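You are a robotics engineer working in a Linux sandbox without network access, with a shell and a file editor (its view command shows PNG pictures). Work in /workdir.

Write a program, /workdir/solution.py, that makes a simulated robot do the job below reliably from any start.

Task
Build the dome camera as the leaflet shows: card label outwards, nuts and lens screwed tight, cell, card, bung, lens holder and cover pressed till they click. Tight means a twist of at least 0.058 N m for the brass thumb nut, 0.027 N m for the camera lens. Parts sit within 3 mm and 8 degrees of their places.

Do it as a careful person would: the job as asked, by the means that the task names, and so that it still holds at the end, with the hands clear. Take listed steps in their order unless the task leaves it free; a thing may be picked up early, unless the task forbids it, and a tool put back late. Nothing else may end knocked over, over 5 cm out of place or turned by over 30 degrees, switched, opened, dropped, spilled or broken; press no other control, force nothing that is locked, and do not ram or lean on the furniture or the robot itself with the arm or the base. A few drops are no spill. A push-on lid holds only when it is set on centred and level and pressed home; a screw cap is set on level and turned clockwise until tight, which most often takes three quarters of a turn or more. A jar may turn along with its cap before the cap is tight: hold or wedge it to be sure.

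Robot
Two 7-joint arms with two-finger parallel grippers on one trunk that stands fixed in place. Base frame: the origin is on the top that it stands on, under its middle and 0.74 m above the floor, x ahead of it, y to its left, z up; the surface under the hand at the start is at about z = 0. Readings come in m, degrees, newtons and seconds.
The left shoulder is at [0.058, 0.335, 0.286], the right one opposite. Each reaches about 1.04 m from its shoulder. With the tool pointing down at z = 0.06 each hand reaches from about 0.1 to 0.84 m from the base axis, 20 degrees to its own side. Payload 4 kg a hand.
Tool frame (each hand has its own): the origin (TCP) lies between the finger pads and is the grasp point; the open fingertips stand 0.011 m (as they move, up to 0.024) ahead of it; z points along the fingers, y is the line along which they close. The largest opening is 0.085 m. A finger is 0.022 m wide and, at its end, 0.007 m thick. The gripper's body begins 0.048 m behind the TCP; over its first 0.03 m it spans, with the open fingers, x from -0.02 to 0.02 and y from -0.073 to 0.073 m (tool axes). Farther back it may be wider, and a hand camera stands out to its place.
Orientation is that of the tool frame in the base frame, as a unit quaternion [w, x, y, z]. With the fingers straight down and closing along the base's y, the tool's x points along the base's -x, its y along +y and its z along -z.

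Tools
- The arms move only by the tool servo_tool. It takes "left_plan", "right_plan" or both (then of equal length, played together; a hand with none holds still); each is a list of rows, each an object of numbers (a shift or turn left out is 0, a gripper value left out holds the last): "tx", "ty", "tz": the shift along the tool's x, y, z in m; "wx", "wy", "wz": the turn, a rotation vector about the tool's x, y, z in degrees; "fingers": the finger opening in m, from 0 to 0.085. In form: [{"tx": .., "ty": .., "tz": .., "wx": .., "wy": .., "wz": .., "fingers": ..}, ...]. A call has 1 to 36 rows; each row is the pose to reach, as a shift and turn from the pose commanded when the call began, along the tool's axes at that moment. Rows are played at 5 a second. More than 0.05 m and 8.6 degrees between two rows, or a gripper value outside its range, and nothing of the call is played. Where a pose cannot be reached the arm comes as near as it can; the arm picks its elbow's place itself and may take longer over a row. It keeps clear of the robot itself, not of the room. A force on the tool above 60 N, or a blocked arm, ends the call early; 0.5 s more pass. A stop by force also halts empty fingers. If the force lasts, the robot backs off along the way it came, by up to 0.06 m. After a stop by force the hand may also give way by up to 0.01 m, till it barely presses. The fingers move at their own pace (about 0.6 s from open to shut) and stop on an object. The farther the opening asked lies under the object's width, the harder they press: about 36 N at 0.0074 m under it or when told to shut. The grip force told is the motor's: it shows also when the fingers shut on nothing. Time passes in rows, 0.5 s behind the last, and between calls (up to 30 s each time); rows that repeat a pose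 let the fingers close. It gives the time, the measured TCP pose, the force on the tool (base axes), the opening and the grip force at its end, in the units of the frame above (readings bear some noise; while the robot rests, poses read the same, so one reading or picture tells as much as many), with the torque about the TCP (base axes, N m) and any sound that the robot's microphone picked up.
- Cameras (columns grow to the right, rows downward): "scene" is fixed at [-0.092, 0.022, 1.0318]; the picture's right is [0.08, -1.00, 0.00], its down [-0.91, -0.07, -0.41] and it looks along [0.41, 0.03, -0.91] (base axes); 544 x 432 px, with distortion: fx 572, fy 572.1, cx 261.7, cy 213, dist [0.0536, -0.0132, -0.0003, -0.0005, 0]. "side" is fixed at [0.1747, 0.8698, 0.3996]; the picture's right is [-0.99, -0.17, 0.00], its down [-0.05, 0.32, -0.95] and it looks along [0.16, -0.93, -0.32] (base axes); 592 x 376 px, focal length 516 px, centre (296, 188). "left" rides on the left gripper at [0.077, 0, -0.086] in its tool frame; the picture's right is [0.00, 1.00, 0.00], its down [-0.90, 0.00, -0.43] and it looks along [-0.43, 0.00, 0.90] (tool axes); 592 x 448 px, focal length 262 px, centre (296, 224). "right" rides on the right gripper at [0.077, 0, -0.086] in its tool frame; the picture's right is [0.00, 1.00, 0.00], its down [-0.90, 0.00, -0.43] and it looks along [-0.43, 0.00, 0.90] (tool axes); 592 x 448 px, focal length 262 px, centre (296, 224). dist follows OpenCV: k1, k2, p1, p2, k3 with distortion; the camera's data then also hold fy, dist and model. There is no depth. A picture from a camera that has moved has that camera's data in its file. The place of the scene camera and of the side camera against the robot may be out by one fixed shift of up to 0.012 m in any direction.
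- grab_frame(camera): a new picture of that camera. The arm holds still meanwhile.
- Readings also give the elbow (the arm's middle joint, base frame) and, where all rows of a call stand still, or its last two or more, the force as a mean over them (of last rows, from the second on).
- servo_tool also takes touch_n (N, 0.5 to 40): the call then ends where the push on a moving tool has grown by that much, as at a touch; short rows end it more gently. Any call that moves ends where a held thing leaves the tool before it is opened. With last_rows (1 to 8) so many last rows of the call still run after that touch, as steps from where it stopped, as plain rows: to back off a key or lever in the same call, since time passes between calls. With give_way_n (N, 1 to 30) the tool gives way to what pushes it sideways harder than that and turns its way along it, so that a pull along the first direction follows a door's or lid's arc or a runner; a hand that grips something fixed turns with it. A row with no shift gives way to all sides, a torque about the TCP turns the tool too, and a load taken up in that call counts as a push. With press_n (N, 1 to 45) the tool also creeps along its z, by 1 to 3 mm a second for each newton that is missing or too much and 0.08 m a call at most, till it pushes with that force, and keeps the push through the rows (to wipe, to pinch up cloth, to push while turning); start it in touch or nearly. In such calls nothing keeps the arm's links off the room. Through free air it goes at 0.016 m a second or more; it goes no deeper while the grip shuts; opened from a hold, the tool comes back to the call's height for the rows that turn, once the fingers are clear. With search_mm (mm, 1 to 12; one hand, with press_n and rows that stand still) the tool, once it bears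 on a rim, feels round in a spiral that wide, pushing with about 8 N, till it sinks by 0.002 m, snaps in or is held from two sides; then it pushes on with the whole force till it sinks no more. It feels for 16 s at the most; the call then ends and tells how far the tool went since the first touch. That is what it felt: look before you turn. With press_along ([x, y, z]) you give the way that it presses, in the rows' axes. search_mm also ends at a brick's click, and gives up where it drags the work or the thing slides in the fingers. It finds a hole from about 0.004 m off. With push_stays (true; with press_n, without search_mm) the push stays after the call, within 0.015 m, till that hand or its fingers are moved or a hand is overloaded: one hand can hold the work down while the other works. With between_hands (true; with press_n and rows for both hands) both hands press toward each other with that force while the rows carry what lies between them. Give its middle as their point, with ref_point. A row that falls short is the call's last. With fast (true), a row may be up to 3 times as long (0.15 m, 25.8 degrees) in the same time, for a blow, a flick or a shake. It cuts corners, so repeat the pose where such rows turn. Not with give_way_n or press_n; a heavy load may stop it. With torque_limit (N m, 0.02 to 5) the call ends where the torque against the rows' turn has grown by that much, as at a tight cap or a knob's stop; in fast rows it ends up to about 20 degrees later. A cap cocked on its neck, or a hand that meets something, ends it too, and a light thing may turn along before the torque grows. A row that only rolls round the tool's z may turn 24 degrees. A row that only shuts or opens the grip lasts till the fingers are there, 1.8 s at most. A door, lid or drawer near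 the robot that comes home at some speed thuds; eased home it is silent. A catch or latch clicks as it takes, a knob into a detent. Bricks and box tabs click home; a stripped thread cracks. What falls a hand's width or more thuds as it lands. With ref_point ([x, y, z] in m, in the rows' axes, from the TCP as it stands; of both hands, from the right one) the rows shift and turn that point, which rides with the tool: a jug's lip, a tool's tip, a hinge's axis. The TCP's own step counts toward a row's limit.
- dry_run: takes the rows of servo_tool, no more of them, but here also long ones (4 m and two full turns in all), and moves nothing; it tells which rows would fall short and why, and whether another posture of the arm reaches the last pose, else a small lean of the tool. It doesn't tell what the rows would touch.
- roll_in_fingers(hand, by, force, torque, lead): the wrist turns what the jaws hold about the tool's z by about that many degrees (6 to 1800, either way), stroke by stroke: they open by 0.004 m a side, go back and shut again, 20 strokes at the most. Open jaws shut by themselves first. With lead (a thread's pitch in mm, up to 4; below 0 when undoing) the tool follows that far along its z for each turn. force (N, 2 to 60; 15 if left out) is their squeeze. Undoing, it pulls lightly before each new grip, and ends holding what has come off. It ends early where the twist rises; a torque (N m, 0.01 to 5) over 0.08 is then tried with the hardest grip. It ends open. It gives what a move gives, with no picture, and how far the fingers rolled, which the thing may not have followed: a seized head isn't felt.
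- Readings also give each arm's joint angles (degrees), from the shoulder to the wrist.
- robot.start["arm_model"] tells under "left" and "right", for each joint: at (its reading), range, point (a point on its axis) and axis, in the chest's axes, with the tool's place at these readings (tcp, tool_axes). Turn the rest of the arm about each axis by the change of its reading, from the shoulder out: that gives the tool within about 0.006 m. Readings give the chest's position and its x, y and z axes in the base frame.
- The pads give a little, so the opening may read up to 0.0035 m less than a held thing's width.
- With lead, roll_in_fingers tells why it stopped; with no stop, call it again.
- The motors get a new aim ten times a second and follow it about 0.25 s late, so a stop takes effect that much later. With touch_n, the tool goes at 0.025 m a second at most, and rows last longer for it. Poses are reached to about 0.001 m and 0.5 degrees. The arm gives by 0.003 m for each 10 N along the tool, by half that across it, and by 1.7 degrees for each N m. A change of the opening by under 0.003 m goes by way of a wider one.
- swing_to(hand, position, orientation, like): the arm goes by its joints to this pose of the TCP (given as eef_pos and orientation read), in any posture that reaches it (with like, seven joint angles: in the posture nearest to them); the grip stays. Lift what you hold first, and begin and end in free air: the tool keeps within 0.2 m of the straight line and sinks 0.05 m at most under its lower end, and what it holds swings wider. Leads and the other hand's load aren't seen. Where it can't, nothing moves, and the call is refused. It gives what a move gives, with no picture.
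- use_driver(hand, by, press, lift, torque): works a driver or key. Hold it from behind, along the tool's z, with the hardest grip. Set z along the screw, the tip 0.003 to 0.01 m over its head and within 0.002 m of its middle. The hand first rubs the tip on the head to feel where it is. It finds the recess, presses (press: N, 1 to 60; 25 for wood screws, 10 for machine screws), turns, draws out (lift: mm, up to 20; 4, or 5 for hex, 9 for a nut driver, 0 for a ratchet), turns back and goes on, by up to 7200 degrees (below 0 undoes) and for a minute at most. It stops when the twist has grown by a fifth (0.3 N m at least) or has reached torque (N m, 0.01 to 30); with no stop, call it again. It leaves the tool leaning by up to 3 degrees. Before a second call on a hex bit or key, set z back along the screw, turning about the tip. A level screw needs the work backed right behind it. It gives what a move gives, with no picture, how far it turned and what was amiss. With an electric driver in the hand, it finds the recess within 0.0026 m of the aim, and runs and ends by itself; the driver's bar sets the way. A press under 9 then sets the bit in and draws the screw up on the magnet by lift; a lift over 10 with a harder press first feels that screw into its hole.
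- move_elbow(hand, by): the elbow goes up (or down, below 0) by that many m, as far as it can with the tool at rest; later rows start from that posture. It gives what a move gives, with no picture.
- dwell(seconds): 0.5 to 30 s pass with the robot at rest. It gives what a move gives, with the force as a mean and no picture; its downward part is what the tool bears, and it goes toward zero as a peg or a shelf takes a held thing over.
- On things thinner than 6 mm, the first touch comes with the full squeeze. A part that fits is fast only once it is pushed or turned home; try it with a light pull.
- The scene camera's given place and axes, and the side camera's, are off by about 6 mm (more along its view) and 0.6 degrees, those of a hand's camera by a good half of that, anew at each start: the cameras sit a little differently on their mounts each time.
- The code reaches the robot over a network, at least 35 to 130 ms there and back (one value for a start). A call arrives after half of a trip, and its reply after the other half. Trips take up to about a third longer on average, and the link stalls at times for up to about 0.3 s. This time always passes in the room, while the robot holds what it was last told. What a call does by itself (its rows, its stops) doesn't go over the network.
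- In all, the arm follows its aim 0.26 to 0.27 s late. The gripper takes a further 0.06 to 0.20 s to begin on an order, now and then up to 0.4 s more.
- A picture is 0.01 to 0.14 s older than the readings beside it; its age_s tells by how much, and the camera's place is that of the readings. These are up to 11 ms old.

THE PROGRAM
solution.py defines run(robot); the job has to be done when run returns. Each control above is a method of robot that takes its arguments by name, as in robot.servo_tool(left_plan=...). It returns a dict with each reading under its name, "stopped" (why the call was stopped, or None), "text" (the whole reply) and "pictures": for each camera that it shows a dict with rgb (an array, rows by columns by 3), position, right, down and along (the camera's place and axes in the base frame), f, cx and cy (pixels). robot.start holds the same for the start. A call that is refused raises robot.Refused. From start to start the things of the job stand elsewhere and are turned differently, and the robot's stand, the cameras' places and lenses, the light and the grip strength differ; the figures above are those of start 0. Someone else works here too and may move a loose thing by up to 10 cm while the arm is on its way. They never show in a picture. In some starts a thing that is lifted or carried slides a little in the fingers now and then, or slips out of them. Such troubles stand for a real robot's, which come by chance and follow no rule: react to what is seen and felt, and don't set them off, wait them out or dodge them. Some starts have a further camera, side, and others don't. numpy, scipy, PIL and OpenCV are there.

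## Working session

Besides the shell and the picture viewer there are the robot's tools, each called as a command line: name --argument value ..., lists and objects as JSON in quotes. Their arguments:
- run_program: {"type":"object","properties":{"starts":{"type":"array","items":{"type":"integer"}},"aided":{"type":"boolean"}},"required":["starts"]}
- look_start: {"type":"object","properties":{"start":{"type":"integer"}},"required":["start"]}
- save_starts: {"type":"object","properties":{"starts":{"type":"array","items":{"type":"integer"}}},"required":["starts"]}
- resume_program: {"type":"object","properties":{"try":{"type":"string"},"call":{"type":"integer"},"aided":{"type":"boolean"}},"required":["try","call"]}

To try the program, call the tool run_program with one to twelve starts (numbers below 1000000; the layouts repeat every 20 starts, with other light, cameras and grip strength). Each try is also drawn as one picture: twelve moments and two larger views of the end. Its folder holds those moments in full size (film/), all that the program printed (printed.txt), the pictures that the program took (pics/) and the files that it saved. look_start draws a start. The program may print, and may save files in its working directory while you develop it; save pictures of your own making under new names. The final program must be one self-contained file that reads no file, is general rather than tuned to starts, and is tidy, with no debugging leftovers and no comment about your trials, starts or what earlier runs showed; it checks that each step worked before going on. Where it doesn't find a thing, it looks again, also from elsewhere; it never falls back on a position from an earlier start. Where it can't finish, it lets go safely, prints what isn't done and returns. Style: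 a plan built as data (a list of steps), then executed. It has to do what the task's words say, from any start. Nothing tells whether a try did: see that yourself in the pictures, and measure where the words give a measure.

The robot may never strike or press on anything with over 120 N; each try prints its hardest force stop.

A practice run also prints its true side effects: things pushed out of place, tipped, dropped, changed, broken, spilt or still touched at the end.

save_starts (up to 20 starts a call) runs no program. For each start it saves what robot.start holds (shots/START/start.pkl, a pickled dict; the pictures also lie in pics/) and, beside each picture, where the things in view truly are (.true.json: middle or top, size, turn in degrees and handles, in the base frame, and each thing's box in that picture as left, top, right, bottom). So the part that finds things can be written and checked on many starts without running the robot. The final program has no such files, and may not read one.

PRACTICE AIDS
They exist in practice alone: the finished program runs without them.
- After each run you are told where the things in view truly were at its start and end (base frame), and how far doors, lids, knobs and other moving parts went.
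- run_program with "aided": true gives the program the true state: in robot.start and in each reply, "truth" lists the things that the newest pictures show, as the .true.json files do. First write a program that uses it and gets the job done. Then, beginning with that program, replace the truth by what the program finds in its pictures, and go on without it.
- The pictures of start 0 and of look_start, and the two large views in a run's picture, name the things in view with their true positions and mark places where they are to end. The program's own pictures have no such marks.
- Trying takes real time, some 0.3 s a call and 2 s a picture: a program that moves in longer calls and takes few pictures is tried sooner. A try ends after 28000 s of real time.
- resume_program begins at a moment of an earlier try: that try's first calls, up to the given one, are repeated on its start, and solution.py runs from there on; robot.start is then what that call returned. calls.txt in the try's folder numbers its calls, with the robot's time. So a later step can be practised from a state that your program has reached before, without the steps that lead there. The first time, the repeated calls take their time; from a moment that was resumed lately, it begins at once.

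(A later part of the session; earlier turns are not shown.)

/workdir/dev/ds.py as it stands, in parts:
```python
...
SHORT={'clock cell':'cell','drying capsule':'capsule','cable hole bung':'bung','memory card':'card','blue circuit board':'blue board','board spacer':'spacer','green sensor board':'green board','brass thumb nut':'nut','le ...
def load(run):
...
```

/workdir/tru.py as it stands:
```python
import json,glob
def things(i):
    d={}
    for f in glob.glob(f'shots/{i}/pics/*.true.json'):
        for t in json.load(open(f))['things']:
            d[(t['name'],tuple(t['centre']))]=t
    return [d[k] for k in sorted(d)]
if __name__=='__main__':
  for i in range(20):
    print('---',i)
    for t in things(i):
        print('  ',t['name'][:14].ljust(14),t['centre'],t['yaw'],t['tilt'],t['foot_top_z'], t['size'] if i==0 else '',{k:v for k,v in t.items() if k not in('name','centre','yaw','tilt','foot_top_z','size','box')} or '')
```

View /workdir/start0/pics/000_scene.png

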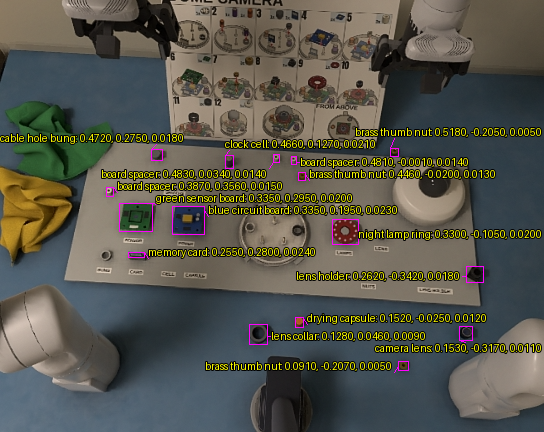

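View /tmp/a.png

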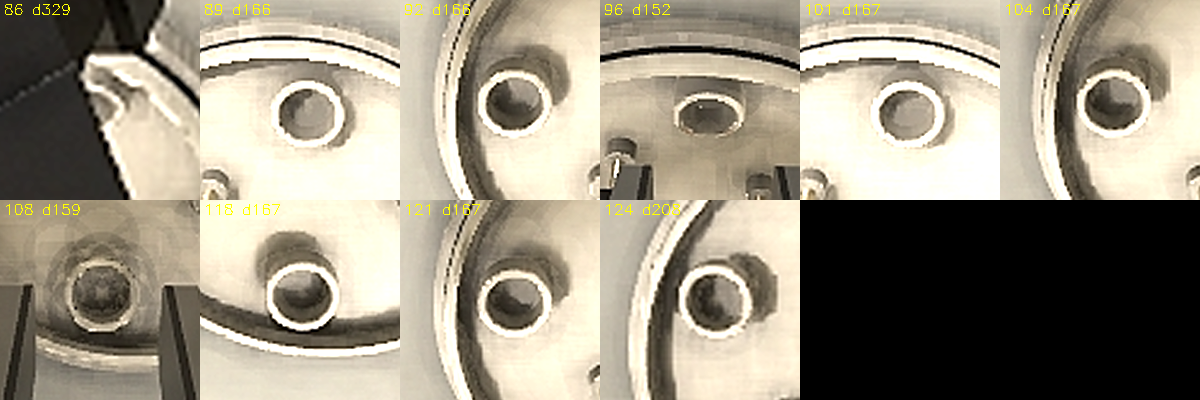

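```bash
cd /workdir && ls runs runs/011_start8 | head -80; cat dev/ds.py dev/vx.py; cat dev/fake.py
```

```text
runs:
002_start0
003_start0
004_start20
005_start13
005_start6
006_start0
006_start10
006_start12
006_start16
006_start17
006_start19
006_start3
006_start7
007_start25
007_start42
007_start5
008_start25
009_start25
010_start20
010_start22
010_start25
010_start40
010_start42
010_start45
010_start60
010_start62
011_start0
011_start1
011_start11
011_start14
011_start2
011_start4
011_start8
011_start9
012_start1
013_start9
014_start4
015_start1

runs/011_start8:
calls.txt
ck00.pkl
ck01.pkl
ck02.pkl
ck03.pkl
ck04.pkl
ck05.pkl
ck06.pkl
ck07.pkl
ck08.pkl
ck09.pkl
ck10.pkl
ck11.pkl
film
film.png
log.txt
meta.pkl
pics
printed.txt
solution.py
import sys,glob,pickle,cv2,numpy as np,os
sys.path.insert(0,'/workdir/dev'); from mont import mont
np.set_printoptions(precision=4,suppress=True,linewidth=170)
SHORT={'clock cell':'cell','drying capsule':'capsule','cable hole bung':'bung','memory card':'card','blue circuit board':'blue board','board spacer':'spacer','green sensor board':'green board','brass thumb nut':'nut','lens holder':'holder','night lamp ring':'ring','camera lens':'lens','lens collar':'collar','dome cover':'cover','dome camera base':'base','dome camera leaflet':'leaflet'}
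def load(run):
    f=open(run+'/meta.pkl','rb');start=pickle.load(f);ms=[]
    while True:
        try: ms.append(pickle.load(f))
        except Exception: break
    fs=[p for p in sorted(glob.glob(run+'/pics/*.png'),key=lambda p:int(os.path.basename(p).split('_')[0])) if not os.path.basename(p).startswith('000_')]
    fs=fs[len(fs)-len(ms):] if len(fs)>len(ms) else fs
    for m,p in zip(ms,fs): m['file']=p
    return start,ms[:len(fs)]
def rgb(m): return cv2.imread(m['file'])[...,::-1]
def pj(m,X):
    q=(np.array(X)-m['position'])@np.array([m['right'],m['down'],m['along']]).T
    return q[...,:2]/q[...,2:]*m['f']+[m['cx'],m['cy']],q[...,2]
def crop(m,X,half_m,size,gain=1.3):
    u,d=pj(m,X);h=half_m/d*m['f'];s=size/(2*h)
    M=np.array([[s,0,size/2-s*u[0]],[0,s,size/2-s*u[1]]])
    return np.clip(cv2.warpAffine(cv2.imread(m['file']),M,(size,size),flags=cv2.INTER_CUBIC)*gain,0,255).astype(np.uint8)
RUNS=sorted(glob.glob('/workdir/runs/00[567]_*'))
import time,os
os.environ['OMP_NUM_THREADS']=os.environ['OPENBLAS_NUM_THREADS']='1'
from ds import *
import ds
for f in sorted(glob.glob('/workdir/src/*.py')): exec(compile(open(f).read().replace('from dataclasses','from dataclasses'),f,'exec'),globals())
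KN={'cell':CELL,'capsule':CAPSULE,'bung':BUNG,'card':CARD,'blue board':BLUE_BOARD,'spacer':SPACER,'green board':GREEN_BOARD,'nut':NUT,'holder':HOLDER,'ring':RING,'lens':LENS,'collar':COLLAR,'cover':COVER}
class FR:
    def __init__(s,start): s.start=start
def arms_of(start):
    l=Link(FR(start));A={h:Arm(l,h,list) for h in('left','right')};A['left'].other=A['right'];A['right'].other=A['left'];return l,A
def mkview(m,l,A,cam,extra=()):
    l.reading=m['reading'];a=A[m['camera']]
    c,r=a.balls(a.joints)
    hid=[s.moved(a.pose) for s in hand_blocks(a.opening)[:9]]+[Solid(Pose(x),np.full(3,y),True) for x,y in zip(c[:30:2],r[:30:2])]+a.other.body()+TRUNK+list(extra)
    v=View(dict(m,rgb=ds.rgb(m),position=a.pose.place(CAMERA_AT)),cam,hid);v.m=m;v.tool=a.pose;return v
def show(v,parts,X,half,size,gain=1.5,covering=()):
    u=v.project(np.array(X));h=half/v.pose.local(np.array(X))[2]*v.focus;s=size/(2*h)
    M=np.array([[s,0,size/2-s*u[0]],[0,s,size/2-s*u[1]]])
    im=np.clip(cv2.warpAffine(cv2.imread(v.m['file']),M,(size,size),flags=cv2.INTER_CUBIC)*gain,0,255).astype(np.uint8)
    for p in parts:
        pts=outline(p.kind,p.pose.local(v.pose.at),[c.moved(p.pose.inverse()) for c in covering])[0];px=v.project(p.pose.place(pts));fr=lookup(v.free,px[None])[0]
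        for q,f in zip(px@M[:,:2].T+M[:,2],fr): cv2.circle(im,tuple(np.round(q).astype(int).tolist()),1,(0,0,255) if f>.99 else (255,0,0),-1)
    return im
def dataset(r,cal={}):
    if not cal: cal.update(pickle.load(open('/workdir/v/cal.pkl','rb')))
    s,ms=load(r);l,A=arms_of(s);cams={};B={}
    for h in A:
        at,ax,cast,bp,ba,b=cal[r,h] if (r,h) in cal else pickle.load(open(f'{r}/cal_{h}.pkl','rb'));cams[h]=Camera();cams[h].offset=Pose(at,ax);cams[h].cast=cast;B[h]=Pose(bp,ba)
    return ms,l,A,cams,B,b
import sys,glob,pickle,os,time,traceback
os.environ['OMP_NUM_THREADS']=os.environ['OPENBLAS_NUM_THREADS']='1'
os.chdir('/workdir');sys.path.insert(0,'/workdir')
for f in sorted(glob.glob('/workdir/src/*.py')): exec(compile(open(f).read(),f,'exec'),globals())
cv2.setNumThreads(1);np.set_printoptions(precision=4,suppress=True,linewidth=170)
from tru import things
SHORT={'clock cell':CELL,'drying capsule':CAPSULE,'cable hole bung':BUNG,'memory card':CARD,'blue circuit board':BLUE_BOARD,'board spacer':SPACER,'green sensor board':GREEN_BOARD,'brass thumb nut':NUT,'lens holder':HOLDER,'night lamp ring':RING,'camera lens':LENS,'lens collar':COLLAR,'dome cover':COVER}
def colour(p):
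    if p=='table': return np.array([55,90,125.])
    if not p or p=='mat': return np.array([125,125,125.])
    v,r,b=PAINTS[p][0];c=np.exp([r,0,b]);return c/c.max()*133*np.exp(v)-8
def render(cam,solids):
    u,v=np.meshgrid(np.arange(592)-295.5,np.arange(448)-223.5);D=np.dstack([u/262.5,v/262.5,np.ones_like(u)]).astype(np.float32)
    zb=np.full(u.shape,9.,np.float32);im=np.zeros(u.shape+(3,),np.float32)+90
    for s in solids:
        c=cam.local(s.corners()*1.0)
        if c[:,2].max()<.01: continue
        x0,y0,x1,y1=0,0,592,448
        if c[:,2].min()>.01:
            px=c[:,:2]/c[:,2:]*262.5+[296,224];m=2+.04*np.ptp(px,axis=0).max();x0,y0=np.clip(px.min(0)-m,0,[592,448]).astype(int);x1,y1=np.clip(px.max(0)+m,0,[592,448]).astype(int)
            if x1<=x0 or y1<=y0: continue
        o=s.pose.local(cam.at).astype(np.float32);d=D[y0:y1,x0:x1]@(cam.axes.T@s.pose.axes).astype(np.float32)+np.float32(1e-9);h=s.half.astype(np.float32)
        a,b=(-h-o)/d,(h-o)/d;lo,hi=np.minimum(a,b),np.maximum(a,b)
        def cyl(r):
            A=d[...,0]**2+d[...,1]**2;B=d[...,0]*o[0]+d[...,1]*o[1];q=B*B-A*(o[0]**2+o[1]**2-r*r);w=np.sqrt(np.maximum(q,0));return np.where(q>0,(-B-w)/A,9),np.where(q>0,(-B+w)/A,-9)
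        if s.round:
            c0,c1=cyl(h[0]);t0,t1=np.maximum(c0,lo[...,2]),np.minimum(c1,hi[...,2]);up=np.where(c0<lo[...,2],abs(s.pose.axes[2,2]),.6*(1-abs(s.pose.axes[2,2])))
            if s.bore: b0,b1=cyl(s.bore);i=(t0>b0)&(t0<b1);t0=np.where(i,b1,t0);up=np.where(i,-.5,up)
        else: t0,t1=lo.max(2),hi.min(2);up=np.abs(s.pose.axes[2])[lo.argmax(2)]
        hit=(t0<t1)&(t0>.01)&(t0<zb[y0:y1,x0:x1]);zb[y0:y1,x0:x1][hit]=t0[hit];im[y0:y1,x0:x1][hit]=colour(s.paint)*np.exp(.6*(up[hit,None]-1))
    return np.clip(cv2.GaussianBlur(im,(0,0),.7)+np.random.randn(448,592,3).astype(np.float32)*1.5,0,255).astype(np.uint8)
class Fake:
    class Refused(Exception): pass
    def __init__(s,i,mishaps=()):
        s.start=pickle.load(open(f'shots/{i}/start.pkl','rb'));s.t=0;s.pics=0;s.mishaps=list(mishaps);s.rng=np.random.default_rng(i);s.verbose=False;s.hits=set()
        l=Link(s);s.A={h:Arm(l,h,list) for h in('left','right')};s.j={h:a.joints for h,a in s.A.items()};s.cmd={h:a.pose for h,a in s.A.items()};s.op={h:.085 for h in s.A};s.held={h:None for h in s.A}
        T=things(i);r=[t for t in T if t['name'].startswith('night')][0]['centre'];s.B=Bench();s.B.set_base(Pose(np.array([r[0]-.01,r[1]+.135,0])));b=s.b=s.B.base.at;s.parts=[]
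        for t in T:
            k=SHORT.get(t['name'])
            if k is None or k in HOMES: continue
            c=np.array(t['centre']);rel=c-b-mm(35,0,0);out=0 if abs(rel[0])/.15>abs(rel[1])/.38 else 1;yaw=heading(np.eye(3)[out]*np.sign(rel[out]))+s.rng.uniform(-15,15)
            ax=turn(Z*yaw)@turn(Y*t['tilt'])@turn(Z*(t['yaw']-yaw if k is HOLDER else 0));z=t['foot_top_z'][0];s.parts.append(resting(k,ax,c,0.008 if z>.006 else 0))
        s.parts+=[Part(k,Pose(b+mm(*h))) for k,h in HOMES.items()]
        if not any(p.kind is COVER for p in s.parts): s.parts.append(Part(COVER,Pose(b+mm(*((175,-312) if i in(3,10,13,19) else (100,-295)),8))))
        for k in SCATTERED:
            while sum(p.kind is k for p in s.parts)<k.count: print('  (made up',k.name,')');s.parts.append(Part(k,Pose(b+mm(-90,-330+25*len(s.parts)%200,8))))
        s.done=[];s.start=dict(s.start,**s.reply())
    def pose(s,h): return s.A[h].forward(s.j[h])[0]
    def reply(s,**k):
        r=dict(stopped=None,text='',time=s.t,**{} );r.update(k)
        for h in s.A:
            p=s.pose(h);r.update({h+'_eef_pos':p.at.tolist(),h+'_orientation':np.roll(Rotation.from_matrix(p.axes).as_quat(),1).tolist(),h+'_opening':s.op[h],h+'_joint angles':s.j[h].tolist(),h+'_wrist_force':[0,0,0],h+'_torque':[0,0,0],h+'_finger_force':0})
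        return r
    def say(s,*a): print('  t%4.0f'%s.t,*a,flush=True)
    def step_of(s,p):
        return next((st for st in PLAN if st.kind is p.kind and flat_distance(p.pose.at,s.b+st.seat.at)<.004),None)
    def support(s,p):
        st=s.step_of(p)
        if st: return p.pose.at[2]-st.height*MM-(.004 if st.twist else 0)
        if p.kind in HOMES: return p.pose.at[2]-HOMES[p.kind][2]*MM
        return p.pose.place(p.kind.corners)[:,2].min()-s.B.floors(p.middle)[0]
    def to(s,h,pose):
        j=s.A[h].solve(pose,s.j[h])
        if j is None or np.any(np.abs(j)>[175,126,175,145,175,117,175]): s.say('!! IK FAIL',h,pose.at,s.j[h].round(),j);return False
        s.j[h]=j;s.carry(h);return True
    def carry(s,h):
        if s.held[h]: s.held[h][0].pose=s.pose(h)@s.held[h][1]
        own=s.held[h][0] if s.held[h] else None;pts=s.pose(h).place(hand_points(s.op[h])[::2]);o='left' if h=='right' else 'right'
        for name,sol in [('fixture',s.B.everything()),('other arm',s.A[o].body(s.j[o]))]+[(p.kind.name,p.solids()) for p in s.parts if p is not own]:
            g=clearance(sol,pts)
            if g<-.0008 and (name,int(s.t/10)) not in s.hits: s.hits.add((name,int(s.t/10)));s.say('!! HIT',h,name,round(g*1e3,1),s.pose(h).at)
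    def fingers(s,h,w):
        if s.held[h] and w>s.op[h]:
            p=s.held[h][0];s.held[h]=None;gap=s.support(p);st=s.step_of(p)
            if st: e=p.pose.at-s.b-st.seat.at;p.pose=Pose(s.b+st.seat.at,p.pose.axes);s.done.append(p);s.say('FIT',p.kind.name,h,'err',(e*1e3).round(1),'yaw %.0f tilt %.0f'%(wrap(p.pose.yaw),p.pose.tilt))
            else:
                s.say('SET',p.kind.name,'tilt %.0f drop %.1f'%(p.pose.tilt,gap*1e3),'tool tilt %.0f'%(180-s.pose(h).tilt),(p.middle-s.b))
                if p.kind not in HOMES: p.pose=resting(p.kind,turn(Z*p.pose.yaw) if p.pose.tilt<25 else p.pose.axes,p.middle,s.B.floors(p.middle)[0]).pose
        if s.held[h]: return
        if w<s.op[h]:
            for p in s.parts:
                g=GRIPS[p.kind];q=s.pose(h).local(p.pose.place(np.linspace(*g.band,21)[:,None]*Z*MM))
                inside=(np.abs(q[:,0])<.011)&(np.abs(q[:,1])<s.op[h]/2)&(q[:,2]<tip_reach(g.opening()))&(q[:,2]>-.02)
                if inside.any() and w<g.opening()<s.op[h]:
                    rel=s.pose(h).inverse()@p.pose;s.say('GRIP',p.kind.name,h,'bear %.1f'%(inside.mean()*np.ptp(g.band)),'dy %.1f'%(q[10,1]*1e3),'tool tilt %.0f'%(180-s.pose(h).tilt),'part tilt %.0f'%p.pose.tilt);rel.at[1]-=q[10,1];s.held[h]=p,rel;w=g.opening();break
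        s.op[h]=w;s.carry(h)
    def servo_tool(s,left_plan=None,right_plan=None,touch_n=None,press_n=None,search_mm=None,press_along=None,torque_limit=None):
        h='left' if left_plan is not None else 'right';rows=left_plan if left_plan is not None else right_plan;c=s.cmd[h];out={}
        if not 1<=len(rows)<=36: raise s.Refused('rows %d'%len(rows))
        P=[c@Pose(np.array([r[k] for k in ROW_KEYS[:3]]),turn([r[k] for k in ROW_KEYS[3:]])) for r in rows]
        for a,b in zip([c]+P,P):
            if np.linalg.norm(a.at-b.at)>.05 or np.linalg.norm(rotvec_of(a.axes.T@b.axes))>8.6: raise s.Refused('too long')
        s.t+=.6
        for a,b,r in zip([c]+P,P,rows):
            s.t+=max(.2,np.linalg.norm(a.at-b.at)/.025*bool(touch_n))
            if 'fingers' in r: s.fingers(h,r['fingers'])
            if s.held[h] and touch_n and b.at[2]<a.at[2]:
                gap=s.support(Part(s.held[h][0].kind,b@s.held[h][1]))
                gap=min(gap,b.place(hand_points(s.op[h]))[:,2].min()-.008) if s.held[h][0].kind not in HOMES and not s.step_of(s.held[h][0]) and s.B.floors(b.at)[0]>0 else gap
                if gap<0: b=b.shifted(-Z*gap);out['stopped']='touch'
            if not s.to(h,b): s.cmd[h]=s.pose(h);return s.reply()
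            s.cmd[h]=b
            if out: break
            if s.held[h] and b.at[2]>a.at[2] and s.mishaps and s.mishaps[0]==('slip',s.held[h][0].kind.name):
                s.mishaps.pop(0);p=s.held[h][0];s.held[h]=None;s.op[h]=0.;pt=p.middle+mm(12,9,0);p.pose=resting(p.kind,turn(Z*s.rng.uniform(0,360))@turn(Y*90),pt,s.B.floors(pt)[0]).pose;s.say('~~ slips',p.kind.name);out['stopped']='the held thing left the tool';break
        if s.mishaps and s.mishaps[0][0]=='move':
            for p in s.parts:
                if p.kind.name==s.mishaps[0][1] and p not in s.done and flat_distance(p.middle,s.pose(h).at)<.01 and s.pose(h).at[2]<.075:
                    s.mishaps.pop(0)
                    for _ in range(99):
                        pt=p.middle+turn(Z*s.rng.uniform(0,360))@X*.07
                        if clearance([q for o in s.parts for q in o.solids()]+[q for q in s.B.everything() if q.bounds[1][2]>.009],pt[None],.025)>0: break
                    p.pose=resting(p.kind,p.pose.axes,pt,s.B.floors(pt)[0]).pose;s.say('~~ moved',p.kind.name);break
        if press_n and s.held[h]:
            st=s.step_of(s.held[h][0])
            if st and st.clicks and press_n>5: out['heard']='snap'
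        return s.reply(**out)
    def swing_to(s,hand,position,orientation,like):
        j=np.array(like);j0=s.j[hand];s.t+=np.abs(j-j0).max()/20+1
        for q in np.linspace(j0,j,10): s.j[hand]=q;s.carry(hand)
        s.cmd[hand]=s.pose(hand);return s.reply()
    def dwell(s,seconds): s.t+=seconds;return s.reply()
    def roll_in_fingers(s,hand,by,force,torque,lead):
        s.t+=190;w=s.op[hand];s.to(hand,s.pose(hand).shifted(-Z*.004));s.cmd[hand]=s.pose(hand);s.fingers(hand,w+.008);return s.reply(stopped='the twist at the wrist rose to the torque asked for',**{'fingers rolled':by})
    def grab_frame(s,camera):
        s.pics+=1;cam=s.pose(camera)@Pose(CAMERA_AT,turn(rotvec_of(CAMERA_AXES)));fx=[replace(q,paint='table' if i==0 else 'white' if i in(2,3,6) else 'mat') for i,q in enumerate(s.B.fixtures)]
        sol=fx[:4]+fx[6:]+s.B.built()+[replace(q,paint=q.paint or ('white' if q.half[0]>.03 else 'slate')) for p in s.parts for q in p.solids()]+[replace(q,paint='black').moved(s.pose(camera)) for q in hand_blocks(s.op[camera])[:6]]
        s.last=render(cam,sol);return dict(text='',pictures={camera:dict(rgb=s.last,position=cam.at,right=cam.axes[:,0],down=cam.axes[:,1],along=cam.axes[:,2],f=262.5,cx=296.,cy=224.)})
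class Oracle(Finder):
    def survey(s):
        b=s.bench;f=s.fake;b.set_base(Pose(f.b));b.loose=[Part(p.kind,p.pose,.6) for p in f.parts]
        for hand in s.hands: hand.splay=np.degrees(np.arcsin(np.clip((f.b[1]*hand.side+0.065)/0.28,0,0.85)))
        for hand in s.hands: hand.park()
    def locate(s,kind):
        s.bench.loose=[Part(p.kind,p.pose,.6) for p in s.fake.parts if p not in s.fake.done]
        return min((p for p in s.bench.loose if p.kind is kind),key=lambda p:p.pose.tilt)
    def follow_base(s,*a): pass
    def shift_of(s,*a): return np.zeros(3)
    def confirm(s,*a): pass
if __name__=='__main__':
    mode=sys.argv[1];mis=[tuple(a.split(':')) for a in sys.argv[2:] if ':' in a]
    if mode=='plan': Finder=Oracle;Hand.look=lambda *a:None
    for i in [int(a) for a in sys.argv[2:] if ':' not in a]:
        f=Fake(i,mis);Oracle.fake=f;t0=time.time();print('=== layout',i,f.b,flush=True)
        try: run(f)
        except Exception: traceback.print_exc(file=sys.stdout)
        print('--- done',len(f.done),'sim %.0f cpu %.0f pics %d'%(f.t,time.time()-t0,f.pics),flush=True)
```

```bash
cd /workdir && for s in 2 9 8; do echo "== $s"; grep -n -B4 -A3 "left the tool" runs/011_start$s/log.txt | head -14 | cut -c1-230; done; echo; grep -h -B2 -A1 "left the tool" runs/007_start*/log.txt runs/008*/log.txt runs/009*/log.txt runs/010*/log.txt | cut -c1-220
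```

```text
== 2
332-266 t477 servo r 2  p [252.8 230.   52.1] yaw -89.0 tilt 0.2 F [1.2, 0.1, 0.4] Tz 0.0 op 2.2 g 37 j3 -23 j7 5   
333-267 t478 servo r 1 {'touch_n': 12} p [251.2 230.   72.6] yaw -89.0 tilt 0.2 F [-0.2, -0.1, 0.0] Tz -0.01 op 2.2 g 37 j3 -24 j7 6   
334-268 t479 servo r 2  p [252.5 231.5 132.3] yaw -89.0 tilt 0.0 F [-0.1, 0.2, 0.4] Tz 0.01 op 0.1 g 33 j3 -25 j7 7   
335-# pick width 2.2 foot 88.5 cpu 0.2
336:269 t480 servo r 8  p [255.4 224.5 131.8] yaw -89.2 tilt 0.1 F [1.5, 0.2, 0.4] Tz 0.0 op 0.1 g 33 j3 -24 j7 7 stopped in row 2 (right hand): the held thing left the tool; the commanded pose is now the measured one {'stopped in
337:# TROUBLE in travel : the right arm did not get through: stopped in row 2 (right hand): the held thing left the tool; the commanded pose is now the measured one
338:# TROUBLE in fit : the right arm did not get through: stopped in row 2 (right hand): the held thing left the tool; the commanded pose is now the measured one
339-270 t481 servo r 2  p [253.6 218.3  82.7] yaw -89.7 tilt 0.3 F [0.1, -0.3, -0.1] Tz 0.01 op 84.9 g 0 j3 -23 j7 5   
340-271 t482 dwell r 0 {'seconds': 0.5} p [253.5 218.1  82.2] yaw -89.7 tilt 0.3 F [-0.1, 1.0, 0.7] Tz 0.02 op 84.9 g 0 j3 -23 j7 5   
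341-272 PIC 62 right close
== 9
372-306 t546 servo r 2  p [253.5 230.2  52.5] yaw -91.3 tilt 0.3 F [-0.1, 0.5, -0.4] Tz 0.05 op 2.0 g 35 j3 -15 j7 8   
373-307 t547 servo r 1 {'touch_n': 12} p [252.6 228.3  72.3] yaw -91.5 tilt 0.1 F [-1.6, 0.0, -0.4] Tz 0.02 op 2.0 g 35 j3 -16 j7 8   
374-308 t548 servo r 2  p [252.4 228.9 133.4] yaw -91.5 tilt 0.2 F [-0.5, 0.5, -0.1] Tz -0.01 op 2.0 g 35 j3 -17 j7 9   
375-# pick width 2.0 foot 89.2 cpu 0.2
376:309 t550 servo r 8  p [272.8 -22.6 106.1] yaw -90.3 tilt 0.2 F [0.8, -0.4, -0.6] Tz 0.0 op 0.0 g 33 j3 -19 j7 20 stopped in row 8 (right hand): the held thing left the tool; the commanded pose is now the measured one {'stopped
377:# TROUBLE in travel : the right arm did not get through: stopped in row 8 (right hand): the held thing left the tool; the commanded pose is now the measured one
378:# TROUBLE in fit : the right arm did not get through: stopped in row 8 (right hand): the held thing left the tool; the commanded pose is now the measured one
379-310 t552 servo r 3  p [274.1 -30.3  87. ] yaw -89.8 tilt 0.3 F [-0.2, -0.1, 0.7] Tz 0.04 op 85.0 g 0 j3 -18 j7 21   
380-311 t553 dwell r 0 {'seconds': 0.5} p [273.9 -30.4  87. ] yaw -89.8 tilt 0.3 F [0.4, -0.6, -0.4] Tz -0.05 op 85.0 g 0 j3 -18 j7 21   
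381-312 PIC 69 right close
== 8
625-505 t879 servo r 2  p [477.8 113.8  38.7] yaw 179.8 tilt 0.3 F [-0.1, 0.5, 0.5] Tz 0.01 op 13.6 g 21 j3 -16 j7 -57   
626-506 t881 servo r 1 {'touch_n': 12} p [477.6 113.3  57.2] yaw 179.8 tilt 0.3 F [0.1, 0.1, -1.0] Tz -0.03 op 13.6 g 21 j3 -16 j7 -56   
627-507 t882 servo r 2  p [478.2 112.4 116.1] yaw 179.8 tilt 0.3 F [-0.1, -0.1, -0.3] Tz 0.03 op 13.6 g 20 j3 -16 j7 -55   
628-# pick width 13.6 foot 85.4 cpu 0.2
629:508 t884 servo r 7  p [315.1  20.2 123.4] yaw -179.9 tilt 0.4 F [-0.6, -1.0, -2.3] Tz 0.0 op 0.0 g 16 j3 -19 j7 -66 stopped in row 7 (right hand): the held thing left the tool; the commanded pose is now the measured one {'hear
630:# TROUBLE in travel : the right arm did not get through: stopped in row 7 (right hand): the held thing left the tool; the commanded pose is now the measured one
631:# TROUBLE in fit : the right arm did not get through: stopped in row 7 (right hand): the held thing left the tool; the commanded pose is now the measured one
632-509 t887 servo r 11  p [ 141.5 -148.3   60.8] yaw -120.2 tilt 20.1 F [0.7, 0.2, 0.7] Tz 0.01 op 85.1 g 0 j3 -34 j7 -31   
633-510 t888 dwell r 0 {'seconds': 0.5} p [ 141.7 -148.3   61.2] yaw -120.1 tilt 19.9 F [0.7, 0.3, 0.9] Tz -0.01 op 85.1 g 0 j3 -34 j7 -31   
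634-511 PIC 104 right close

68 t114 servo l 1 {'touch_n': 15} p [463.3 137.1  74.4] yaw 89.7 tilt 0.2 F [0.7, -0.2, 0.1] Tz -0.01 op 6.8 g 0 j3 30 j7 90   
# seat yaw (np.float64(5.158745653791628), 90, np.float64(0.005158745653791628))
69 t115 servo l 11  p [464.8 136.4  75.8] yaw 89.7 tilt 0.5 F [1.6, -1.2, 3.3] Tz -0.03 op 6.8 g 0 j3 30 j7 89 stopped in row 1 (left hand): the held thing left the tool; the commanded pose is now the measured one {'stop
--
# again [-0.1245  0.282   0.    ] [0.]
137 t207 servo r 2  p [148.4 -28.1  36.7] yaw -60.3 tilt 0.2 F [-1.2, 0.5, 2.6] Tz 0.0 op 0.0 g 23 j3 -17 j7 18   
138 t208 servo r 1 {'touch_n': 15} p [148.  -29.1  39.4] yaw -60.1 tilt 0.1 F [0.4, -0.2, -1.3] Tz 0.01 op 0.0 g 26 j3 -18 j7 18 stopped in row 1 (right hand): the held thing left the tool; the commanded pose is now the 
# SLIP
--
147 PIC 29 right around capsule
# again [-0.5089  0.638   0.    ] [0.0487]
148 t219 servo r 2  p [146.6 -29.1  36.7] yaw -60.1 tilt 0.1 F [-0.4, -0.1, 0.7] Tz 0.01 op 0.0 g 26 j3 -18 j7 16 stopped in row 2 (right hand): the held thing left the tool; the commanded pose is now the measured one {'
149 t220 servo r 1 {'touch_n': 15} p [146.2 -29.1  67.1] yaw -60.1 tilt 0.2 F [0.0, -0.1, -0.1] Tz -0.01 op 0.0 g 27 j3 -23 j7 20   
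```

```bash
cd /workdir && tail -22 runs/011_start8/log.txt | grep -v dwell | cut -c1-200; cat runs/011_start8/printed.txt | tail -5
```

```text
609 t1394 servo r 8  p [301.7  41.6  78.6] yaw -29.9 tilt 0.1 F [-0.6, -0.6, -0.9] Tz 0.0 op 85.0 g 0 j3 -30 j7 69   
611 PIC 120 right close
612 t1400 servo r 22  p [302.1  35.9 124.5] yaw 174.4 tilt 0.3 F [0.1, 1.1, -0.2] Tz 0.01 op 85.0 g 0 j3 8 j7 -56   
613 t1402 servo r 7  p [302.1  33.3 124.6] yaw 119.9 tilt 0.4 F [-0.3, -0.9, -0.9] Tz -0.02 op 85.0 g 0 j3 23 j7 -102   
615 PIC 121 right close
# identify 2 views: nut [303.   50.2  40.2] tilt 0 yaw 0.0 s 0.36 ERR [-0.   0.2  0.2] true tilt 0 yaw -96 cpu 0.4
# search missing []
#    cpu 16.1
616 t1405 servo r 2  p [300.4  58.4  99. ] yaw 120.2 tilt 0.2 F [0.2, 1.0, 0.3] Tz -0.02 op 85.0 g 0 j3 23 j7 -102   
618 PIC 122 right close
619 t1410 servo r 14  p [297.3  45.   98.2] yaw -149.8 tilt 0.3 F [0.5, -0.2, 0.3] Tz 0.01 op 85.0 g 0 j3 -1 j7 -28   
621 PIC 123 right close
# identify 2 views: nut [302.9  50.5  40.2] tilt 0 yaw 0.0 s 0.36 ERR [-0.1  0.5  0.2] true tilt 0 yaw -96 cpu 0.3
# to_seat None cpu 0.2
# to_mat None cpu 9.2
# TROUBLE in do : no hand can take hold of the nut
622 t1425 servo r 17  p [ 336.5 -365.   520.4] yaw 144.4 tilt 0.3 F [0.3, 0.7, -0.5] Tz 0.02 op 85.0 g 0 j3 25 j7 -29   
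# END 1424.8 cpu 469.456880036
Trying the nut again: the right arm did not get through: stopped in row 7 (right hand): the held thing left the tool; the commanded pose is now the measured one.
Stopped, because no hand can take hold of the nut. Not fitted: nut, lens holder, lamp ring, lens, collar, cover.
```

```bash
cd /workdir && ./lg 011_start8 "^508 " 400 200 "PIC|dwell|servo|swing|# travel" | head -70; sed -n 629p runs/011_start8/log.txt | cut -c1-600
```

```text
# TROUBLE in travel : the right arm did not get through: S7: the held thing left the tool
# TROUBLE in fit : the right arm did not get through: S7: the held thing left the tool
# identify 2 views: nut [ 134.1 -159.6 5. ] tilt 0 yaw 0.0 s 0.61 ERR [ 0.1 -0.6 0. ] true tilt 0 yaw 53 cpu 0.3
# to_seat left grasp [ 134.1 -159.6 29.8] yaw -150 tilt 0 goal [-20. -20. 35.2] yaw -150 cpu 0.3
# shift_of [-0.3 0.2 0. ] score 0.47 ERR [-0.2 -0.4 0. ] true tilt 0 yaw 53 cpu 0.0
# pick width 14.1 foot 80.7 cpu 1.1
# follow_base [318.4 29.7 0. ] yaw 0.56 score 0.42 cpu 1.4
# lower foot 39.6 sounds [] cpu 0.0
# press foot 38.4 sounds [] cpu 0.0
# press foot 38.4 sounds [] cpu 0.0
543 t1004 roll_ l 0 {'by': 1440, 'force': 20, 'torque': 0.075, 'lead': 0.8} p [299. 10.5 67. ] yaw -91.0 tilt 0.8 F [0.6, -0.5, 0.2] Tz -0.02 op 21.6 g 0 {'fingers rolled': 1020.0, 'strokes': 6} finge
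544 t1062 roll_ l 0 {'by': 720, 'force': 20, 'torque': 0.075, 'lead': 0.8} p [299.1 11. 65.4] yaw -91.6 tilt 0.9 F [-0.3, -0.4, -0.5] Tz 0.01 op 21.6 g 0 {'fingers rolled': 720.0, 'strokes': 5} finger
545 t1111 roll_ l 0 {'by': 720, 'force': 20, 'torque': 0.075, 'lead': 0.8} p [298.9 11. 64.9] yaw 68.9 tilt 1.1 F [-0.3, 0.6, 1.1] Tz -0.02 op 22.2 g 0 the twist at the wrist rose to the torque asked 
# follow_base [318.9 30.5 0. ] yaw -0.45 score 0.38 cpu 1.4
# confirm ok ERR [-0.3 -0.4 0.2] true tilt 0 yaw 43 cpu 1.4
# === STEP 10 nut call 549 t 1114.3
# identify 2 views: nut [ 447.2 -383.1 5. ] tilt 0 yaw 0.0 s 0.62 ERR [ 0.2 -0.1 0. ] true tilt 0 yaw -84 cpu 0.4
# to_seat right grasp [ 447.2 -383.1 29.8] yaw -105 tilt 0 goal [-20. 20. 35.2] yaw -105 cpu 1.1
# shift_of [-0.1 -1. 0. ] score 0.47 ERR [ 0.1 -1.1 0. ] true tilt 0 yaw -84 cpu 0.0
# pick width 14.2 foot 80.9 cpu 0.3
# follow_base [319.1 30.4 0. ] yaw -0.39 score 0.33 cpu 1.2
# lower foot 39.3 sounds [] cpu 0.0
# press foot 38.7 sounds [] cpu 0.0
# press foot 38.6 sounds [] cpu 0.0
584 t1241 roll_ r 0 {'by': 1440, 'force': 20, 'torque': 0.075, 'lead': 0.8} p [303.2 49.3 66.1] yaw 24.4 tilt 0.7 F [-0.1, 0.1, 0.2] Tz -0.05 op 21.7 g 0 {'fingers rolled': 950.0, 'strokes': 6} finger
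585 t1299 roll_ r 0 {'by': 720, 'force': 20, 'torque': 0.075, 'lead': 0.8} p [303.3 49.5 64.7] yaw 24.0 tilt 1.1 F [-0.6, -1.3, -0.8] Tz 0.02 op 21.7 g 0 {'fingers rolled': 720.0, 'strokes': 5} finger
586 t1350 roll_ r 0 {'by': 720, 'force': 20, 'torque': 0.075, 'lead': 0.8} p [302.8 50. 64.4] yaw 109.5 tilt 1.4 F [-1.0, 0.4, 0.1] Tz 0.01 op 20.7 g 0 the twist at the wrist rose to the torque asked 
# follow_base [323.1 29.5 0. ] yaw -1.03 score 0.43 cpu 1.1
# confirm ok ERR [ 0.4 -0.2 0.2] true tilt 0 yaw -96 cpu 1.1
# === STEP 11 nut call 590 t 1353.5
# identify 2 views: cell [319.9 25.5 49.5] tilt 25 yaw -2.8 s 0.12 ERR [-8.1 40.5 21.5] true tilt 1 yaw 2 cpu 0.5
# scout 2 cpu 0.3
# identify 2 views: spacer [292.4 -5.6 20. ] tilt 90 yaw -135.0 s 0.27 ERR [ -9.6 -15.6 -8. ] true tilt 0 yaw -121 cpu 0.5
# identify 2 views: nut [303. 50.2 40.2] tilt 0 yaw 0.0 s 0.36 ERR [-0. 0.2 0.2] true tilt 0 yaw -96 cpu 0.4
# search missing []
# cpu 16.1
# identify 2 views: nut [302.9 50.5 40.2] tilt 0 yaw 0.0 s 0.36 ERR [-0.1 0.5 0.2] true tilt 0 yaw -96 cpu 0.3
# to_seat None cpu 0.2
# to_mat None cpu 9.2
# TROUBLE in do : no hand can take hold of the nut
# END 1424.8 cpu 469.45
508 t884 servo r 7  p [315.1  20.2 123.4] yaw -179.9 tilt 0.4 F [-0.6, -1.0, -2.3] Tz 0.0 op 0.0 g 16 j3 -19 j7 -66 stopped in row 7 (right hand): the held thing left the tool; the commanded pose is now the measured one {'heard': 'thud', 'stopped in row 7 (right hand)': 'the held thing left the tool; the commanded pose is now the measured one'} heard: thud | stopped in row 7 (right hand): the held thing left the tool; the commanded pose is now the measured one
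```

```bash
cd /workdir/dev && cat > drop.py <<'E'
# where did the dropped part go: truth in the pictures after a call
from ds import *
run,name,a=sys.argv[1],sys.argv[2],int(sys.argv[3])
s,ms=load('/workdir/runs/'+run);last=None
for m in ms:
    if m['call']>=a-12:
        t=[(np.round(np.array(t['centre'])*1e3).tolist(),t['yaw'],t['tilt']) for t in m['truth'] or [] if SHORT.get(t['name'])==name]
        if t and t!=last: print(m['call'],t);last=t
E
python drop.py 011_start2 card 268 | head -5; python drop.py 011_start9 card 309 | head -5; python drop.py 011_start8 nut 508 | head -12
```

```text
259 [([253.0, 230.0, 24.0], -90.0, 0)]
272 [([253.0, 228.0, 27.0], -90.0, 49)]
292 [([275.0, -19.0, 75.0], -90.0, 48)]
300 [([253.0, 230.0, 24.0], -90.0, 0)]
312 [([295.0, 99.0, 9.0], -91.0, 90)]
498 [([478.0, 114.0, 13.0], 32.0, 0), ([134.0, -159.0, 5.0], 53.0, 0), ([447.0, -383.0, 5.0], -84.0, 0)]
511 [([475.0, 110.0, 13.0], 31.0, 0), ([134.0, -159.0, 5.0], 53.0, 0), ([447.0, -383.0, 5.0], -84.0, 0)]
535 [([475.0, 110.0, 13.0], 31.0, 0), ([300.0, 11.0, 64.0], 54.0, 0), ([447.0, -383.0, 5.0], -84.0, 0)]
549 [([475.0, 110.0, 13.0], 31.0, 0), ([299.0, 11.0, 40.0], 43.0, 0), ([447.0, -383.0, 5.0], -84.0, 0)]
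576 [([475.0, 110.0, 13.0], 31.0, 0), ([299.0, 11.0, 40.0], 43.0, 0), ([300.0, 52.0, 64.0], -84.0, 0)]
590 [([479.0, 108.0, 14.0], 31.0, 0), ([302.0, 10.0, 40.0], 43.0, 0), ([303.0, 50.0, 40.0], -96.0, 0)]
```

```bash
cd /workdir && cat dev/e7.py; ./lx 015_start1 "resumed" 70
```

```text
def experiment(R, plan):
    note = R.note
    GRIPS[COVER].width = 55.5
    if plan[0].kind is CARD:
        del plan[1:]
        def do(s, step):
            part = s.finder.locate(CARD); move = s.planner.to_seat(part, step.seat); hand = move.hand
            if R.start['time'] > 500:
                g = Arm.grip; Arm.grip = lambda a, o: g(a, max(o, 0.0008))
            s.pick(move)
            top = hand.aim
            for i in range(8):
                for goal in (top.shifted(mm(20, -150, -10)), top, top.shifted(mm(0, 0, -50)), top):
                    hand.move(goal); s.check_load(hand)
            s.fit(move, step)
        Builder.do = do
        return
    def ramp(s, hand, forces):
        for f in forces: s.press(hand, f, 6)
    def roll(s, hand, by, torque, lead):
        r = s.link.call('roll_in_fingers', hand=hand.name, by=by, force=20, torque=torque, lead=lead); hand.aim = hand.pose; return r
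    def fit(s, move, step):
        hand, bench = move.hand, s.bench; k = step.kind
        s.bring(hand, bench.base @ move.goal, max(solid.bounds[1][2] for solid in bench.built()) + 0.012)
        s.finder.follow_base(hand); s.link.sounds.clear()
        last = bench.base @ move.goal @ hand.load.pose.inverse()
        hand.settle(last.shifted(Z * (step.mouth + 3 - step.height) * MM), 0.0004)
        if k is HOLDER: ramp(s, hand, (3, 8))
        if k is RING: ramp(s, hand, (3, 4))
        if k is COLLAR: ramp(s, hand, (2, 2, 2, 2, 4, 8, 1))
        if k is LENS:
            for i in range(12):
                if hand.foot > 0.0535: s.press(hand, 1, 2)
            hand.grip(0.026); hand.rest(2); s.finder.follow_base(hand)
            hand.move(hand.aim.shifted(Z * (0.0503 - hand.foot)))
            for by in (45, 180, 900, 900):
                if roll(s, hand, by, 0.06, 0.5)['stopped']: break
            hand.grip(0.03); hand.load = None; hand.move(hand.aim.backed(0.04), 0.038)
            hand.move(Pose(last.at * [1, 1, 0] + Z * 0.075, tool_axes(hand.aim.yaw)).backed(tip_reach(0.038)))
            hand.servo([hand.aim.shifted(-Z * 0.002 * i) for i in range(1, 14)], touch_n=3)
            ramp(s, hand, (4, 8, 1)); hand.move(hand.aim.backed(APPROACH))
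        else: s.release(hand, 4)
        s.finder.follow_base(hand); bench.fitted.append(Part(k, move.goal))
    do0 = Builder.do
    def do(s, step):
        if step.kind is HOLDER:
            hand, bench = s.hands[0], s.bench
            g = bench.base @ Pose(mm(21, 0, 35.2)) @ Pose(Z * 0.0053, tool_axes(0)).backed(tip_reach(0.0138))
            hand.go(g.backed(0.05), 0.022); hand.settle(g.backed(0.02)); hand.servo(between(hand.aim, g), touch_n=4)
            for t in (0.075, 0.1, 0.15, 0.2, 0.3):
                if 'crack' in str(roll(s, hand, 90, t, 0.8).get('heard')): break
            hand.move(hand.aim.backed(APPROACH)); s.finder.follow_base(hand)
        do0(s, step)
    Builder.do = do
    Builder.fit = fit
    del plan[4:]
# resumed at step 12 1376.1 1376.1
537 t1382 l 1 touch_n: 4 p [290. -19.6 64.8] yaw -0.3 tilt 0.1 F [-0.2, -0.7, -0.3] Tz -0.03 op 21.7 g 0 
538 t1393 roll_ l 0 by: 90, torque: 0.075, lead: 0.8 p [290.1 -19.3 64.6] yaw -6.3 tilt 0.2 F [-0.1, 0.1, 0.7] Tz 0.03 op 21.7 g 0 TIGHT fingers rolled: 2.0, strokes: 2
539 t1404 roll_ l 0 by: 90, torque: 0.1, lead: 0.8 p [290. -19.2 64.6] yaw -7.1 tilt 0.3 F [-0.4, -0.2, 0.2] Tz -0.02 op 21.1 g 0 TIGHT fingers rolled: 1.0, strokes: 2
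540 t1415 roll_ l 0 by: 90, torque: 0.15, lead: 0.8 p [289.8 -19.1 64.4] yaw -13.4 tilt 0.3 F [0.2, -1.1, 0.7] Tz 0.01 op 21.6 g 0 TIGHT fingers rolled: 2.0, strokes: 2
541 t1426 roll_ l 0 by: 90, torque: 0.2, lead: 0.8 p [290.1 -18.7 64.4] yaw -26.6 tilt 0.2 F [-0.4, 0.7, 0.1] Tz 0.0 op 21.6 g 0 TIGHT fingers rolled: 1.0, strokes: 2
542 t1442 roll_ l 0 by: 90, torque: 0.3, lead: 0.8 p [290.2 -18.4 64.7] yaw -56.1 tilt 0.4 F [0.4, -0.5, 0.6] Tz -0.01 op 21.6 g 0 fingers rolled: 90.0, strokes: 2
# follow_base [269.6 -18.7 0. ] yaw -0.66 score 0.40 ERR [ -6.4 0.3 -26. ] true tilt 0 yaw -91
# === STEP 12 lens holder call 545 t 1443.8
# identify 2 views: lens holder [ 118.8 -148.3 10. ] tilt 0 yaw 61.7 s 0.36 ERR [-0.2 -0.3 0. ] true tilt 0 yaw -119
# to_seat left grasp [ 118.8 -148.3 29.8] yaw 152 tilt 0 goal [ 0. 0. 35.2] yaw -180
# shift_of [-0.9 0.2 0. ] score 0.48 ERR [-1.1 -0.2 0. ] true tilt 0 yaw -119
557 t1462 l 1 touch_n: 4 p [ 117.7 -148.5 30.5] yaw 151.8 tilt 0.4 F [-0.4, -0.9, 0.1] Tz 0.02 op 32.3 g 0 
560 t1466 l 1 touch_n: 12 p [ 117.7 -148.6 50.8] yaw 151.8 tilt 0.3 F [0.2, 0.6, 0.2] Tz 0.02 op 19.9 g 37 
# pick width 19.9 foot 81.3
# follow_base [269.8 -18.6 0. ] yaw -0.89 score 0.42
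569 t1476 l 6 press_n: 3 p [269.7 -18.6 66.1] yaw 179.2 tilt 0.4 F [0.5, 0.3, 2.4] Tz 0.01 op 19.9 g 37 
570 t1478 l 6 press_n: 8 p [269.2 -18.8 65. ] yaw 179.2 tilt 0.2 F [-2.3, 1.0, 7.7] Tz 0.03 op 19.9 g 36 heard: snap
571 t1480 l 6 press_n: 1 p [269.2 -18.8 65. ] yaw 179.3 tilt 0.2 F [-3.1, -0.1, 1.0] Tz 0.04 op 19.9 g 37 
# follow_base [269.6 -18.7 0. ] yaw -0.82 score 0.37 ERR [ -6.4 0.3 -26. ] true tilt 0 yaw -91
# === STEP 13 lamp ring call 575 t 1483.5
# identify 2 views: lamp ring [ 279.2 -154.2 19.8] tilt 0 yaw 0.0 s 0.65 ERR [ 0.2 -0.2 -0.2] true tilt 0 yaw -90
# to_seat left grasp [ 279.2 -154.2 37.4] yaw 0 tilt 0 goal [ 0. 0. 45.2] yaw 0
# shift_of [ 0.7 -0.2 0. ] score 0.58 ERR [ 0.9 -0.5 -0.2] true tilt 0 yaw -90
587 t1501 l 1 touch_n: 4 p [ 280. -154.4 37.9] yaw 0.0 tilt 0.2 F [0.5, -0.7, -1.1] Tz -0.03 op 62.3 g 0 
590 t1505 l 1 touch_n: 12 p [ 279.7 -154.2 58.6] yaw -0.1 tilt 0.3 F [-0.5, -0.5, -0.2] Tz -0.03 op 49.9 g 36 
# pick width 49.9 foot 98.4
# follow_base [269.8 -18.9 0. ] yaw -0.39 score 0.30
599 t1515 l 6 press_n: 3 p [270.1 -18.7 71.2] yaw -0.7 tilt 0.2 F [0.1, 0.1, -0.1] Tz -0.02 op 49.9 g 36 
600 t1517 l 6 press_n: 4 p [270.3 -18.9 68.3] yaw -0.6 tilt 0.0 F [-0.4, 1.1, 4.0] Tz -0.01 op 49.9 g 36 
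601 t1519 l 6 press_n: 1 p [270.2 -18.9 68.3] yaw -0.6 tilt 0.0 F [-0.5, 0.5, 2.7] Tz 0.02 op 49.9 g 37 
# follow_base [269.5 -18.8 0. ] yaw -0.53 score 0.29 ERR [ -6.5 0.2 -26. ] true tilt 0 yaw -91
# === STEP 14 lens call 605 t 1522.5
# identify 2 views: lens [ 412. -235.8 18.5] tilt 0 yaw 0.0 s 0.67 ERR [ 0. 0.2 -0.5] true tilt 0 yaw -166
# to_seat left grasp [ 412. -235.8 42.3] yaw 90 tilt 0 goal [ 0. 0. 48.2] yaw 90
# shift_of [-0.4 0.6 0. ] score 0.60 ERR [-0.4 0.8 -0.5] true tilt 0 yaw -166
617 t1539 l 1 touch_n: 4 p [ 411.8 -235.3 42.9] yaw 89.8 tilt 0.4 F [0.4, -0.6, -0.5] Tz -0.06 op 32.4 g 0 
620 t1543 l 1 touch_n: 12 p [ 410.8 -236.2 63.3] yaw 89.8 tilt 0.5 F [-0.2, 0.8, -0.1] Tz 0.01 op 19.5 g 37 
# pick width 19.5 foot 86.6
# follow_base [269.8 -18.9 0. ] yaw -1.03 score 0.44 ERR [ -6.2 0.1 -26. ] true tilt 0 yaw -91
628 t1552 l 2 press_n: 1 p [270. -18.6 93.2] yaw 88.8 tilt 0.1 F [1.0, -0.1, -0.6] Tz 0.01 op 19.5 g 37 
629 t1553 l 2 press_n: 1 p [269.8 -19.6 92. ] yaw 88.8 tilt 0.1 F [-0.4, 0.0, 0.1] Tz 0.03 op 19.5 g 36 
630 t1554 l 2 press_n: 1 p [269.9 -19.5 90.9] yaw 88.8 tilt 0.1 F [0.6, -0.5, -0.1] Tz 0.03 op 19.5 g 37 
631 t1555 l 2 press_n: 1 p [269.9 -19.2 90.1] yaw 88.8 tilt 0.1 F [-0.8, 0.4, 0.1] Tz -0.03 op 19.5 g 37 
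632 t1556 l 2 press_n: 1 p [269.9 -19.2 90.1] yaw 88.8 tilt 0.2 F [0.2, 0.8, -0.3] Tz -0.01 op 19.5 g 37 
633 t1557 l 2 press_n: 1 p [270. -19. 89.7] yaw 88.8 tilt 0.2 F [0.0, 1.2, 1.4] Tz -0.01 op 19.5 g 36 
634 t1558 l 2 press_n: 1 p [269.7 -18.9 89.1] yaw 88.8 tilt 0.2 F [0.4, 1.2, 0.0] Tz 0.01 op 19.5 g 36 
635 t1559 l 2 press_n: 1 p [269.7 -18.9 88.1] yaw 88.8 tilt 0.1 F [1.0, 0.4, 0.5] Tz 0.02 op 19.5 g 37 
# follow_base [269.7 -18.7 0. ] yaw -0.95 score 0.42 ERR [ -6.3 0.3 -26. ] true tilt 0 yaw -91
641 t1570 roll_ l 0 by: 45, torque: 0.06, lead: 0.5 p [269.7 -18.8 86. ] yaw 79.4 tilt 0.2 F [0.7, -0.5, -0.7] Tz -0.02 op 19.8 g 36 it has come off its thread and is still held heard: pop, 
645 t1576 l 13 touch_n: 3 p [270. -19.4 75.6] yaw 79.4 tilt 0.2 F [0.2, -0.7, 0.3] Tz 0.02 op 38.7 g 0 S13: touch heard: snap, S13: "touch"
646 t1578 l 6 press_n: 4 p [270.1 -19.5 75.6] yaw 79.4 tilt 0.2 F [-0.2, 1.1, 4.3] Tz -0.02 op 38.7 g 0 
647 t1580 l 6 press_n: 8 p [270.2 -19.5 75.6] yaw 79.4 tilt 0.2 F [-0.7, 1.1, 9.2] Tz -0.02 op 39.1 g 1 
648 t1582 l 6 press_n: 1 p [270.1 -19.6 75.6] yaw 79.4 tilt 0.2 F [0.0, 0.8, 2.2] Tz -0.01 op 38.4 g 0 
# follow_base [269.6 -18.8 0. ] yaw -0.70 score 0.40 ERR [ -6.4 0.2 -26. ] true tilt 0 yaw -91
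# === STEP 15 collar call 651 t 1583.9
# identify 2 views: collar [ 393.7 -149.8 17. ] tilt 0 yaw 0.0 s 0.66 ERR [0.7 0.2 0. ] true tilt 0 yaw 130
# to_seat left grasp [ 393.7 -149.8 37.7] yaw 15 tilt 0 goal [ 0. 0. 50.2] yaw 15
# shift_of [-0. -0.3 0. ] score 0.50 ERR [ 0.7 -0.1 0. ] true tilt 0 yaw 130
664 t1601 l 1 touch_n: 4 p [ 393.4 -149.9 37.3] yaw 14.9 tilt 0.2 F [-0.5, 0.8, -0.8] Tz 0.0 op 42.4 g 0 
667 t1605 l 1 touch_n: 12 p [ 393.1 -149.7 57.5] yaw 14.9 tilt 0.1 F [0.8, -0.3, -0.3] Tz -0.01 op 30.7 g 37 
# pick width 30.7 foot 87.2
# follow_base [269.6 -19. 0. ] yaw -0.39 score 0.36 ERR [ -6.4 0. -26. ] true tilt 0 yaw -91
673 t1614 l 6 press_n: 2 p [269.7 -19. 97.2] yaw 14.4 tilt 0.4 F [-0.4, 0.0, -0.4] Tz -0.01 op 30.7 g 36 
674 t1616 l 6 press_n: 2 p [269.7 -19.5 92.1] yaw 14.4 tilt 0.3 F [0.1, 0.1, -0.1] Tz -0.01 op 30.7 g 37 
675 t1618 l 6 press_n: 2 p [269.3 -19.5 87.4] yaw 14.4 tilt 0.3 F [0.1, -0.8, 1.2] Tz -0.01 op 30.7 g 37 
676 t1619 l 6 press_n: 2 p [269.4 -19.3 82.8] yaw 14.4 tilt 0.3 F [0.2, -0.2, 1.9] Tz 0.0 op 30.7 g 36 
677 t1621 l 6 press_n: 4 p [269.5 -19.4 82.8] yaw 14.4 tilt 0.3 F [-0.2, 0.2, 3.8] Tz 0.03 op 30.7 g 36 
678 t1623 l 6 press_n: 8 p [269.5 -19.5 82.8] yaw 14.4 tilt 0.3 F [-0.9, 0.9, 8.1] Tz 0.02 op 30.7 g 36 
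679 t1625 l 6 press_n: 1 p [269.6 -19.5 82.9] yaw 14.4 tilt 0.3 F [-0.6, -0.3, 0.2] Tz 0.0 op 30.7 g 37 
```

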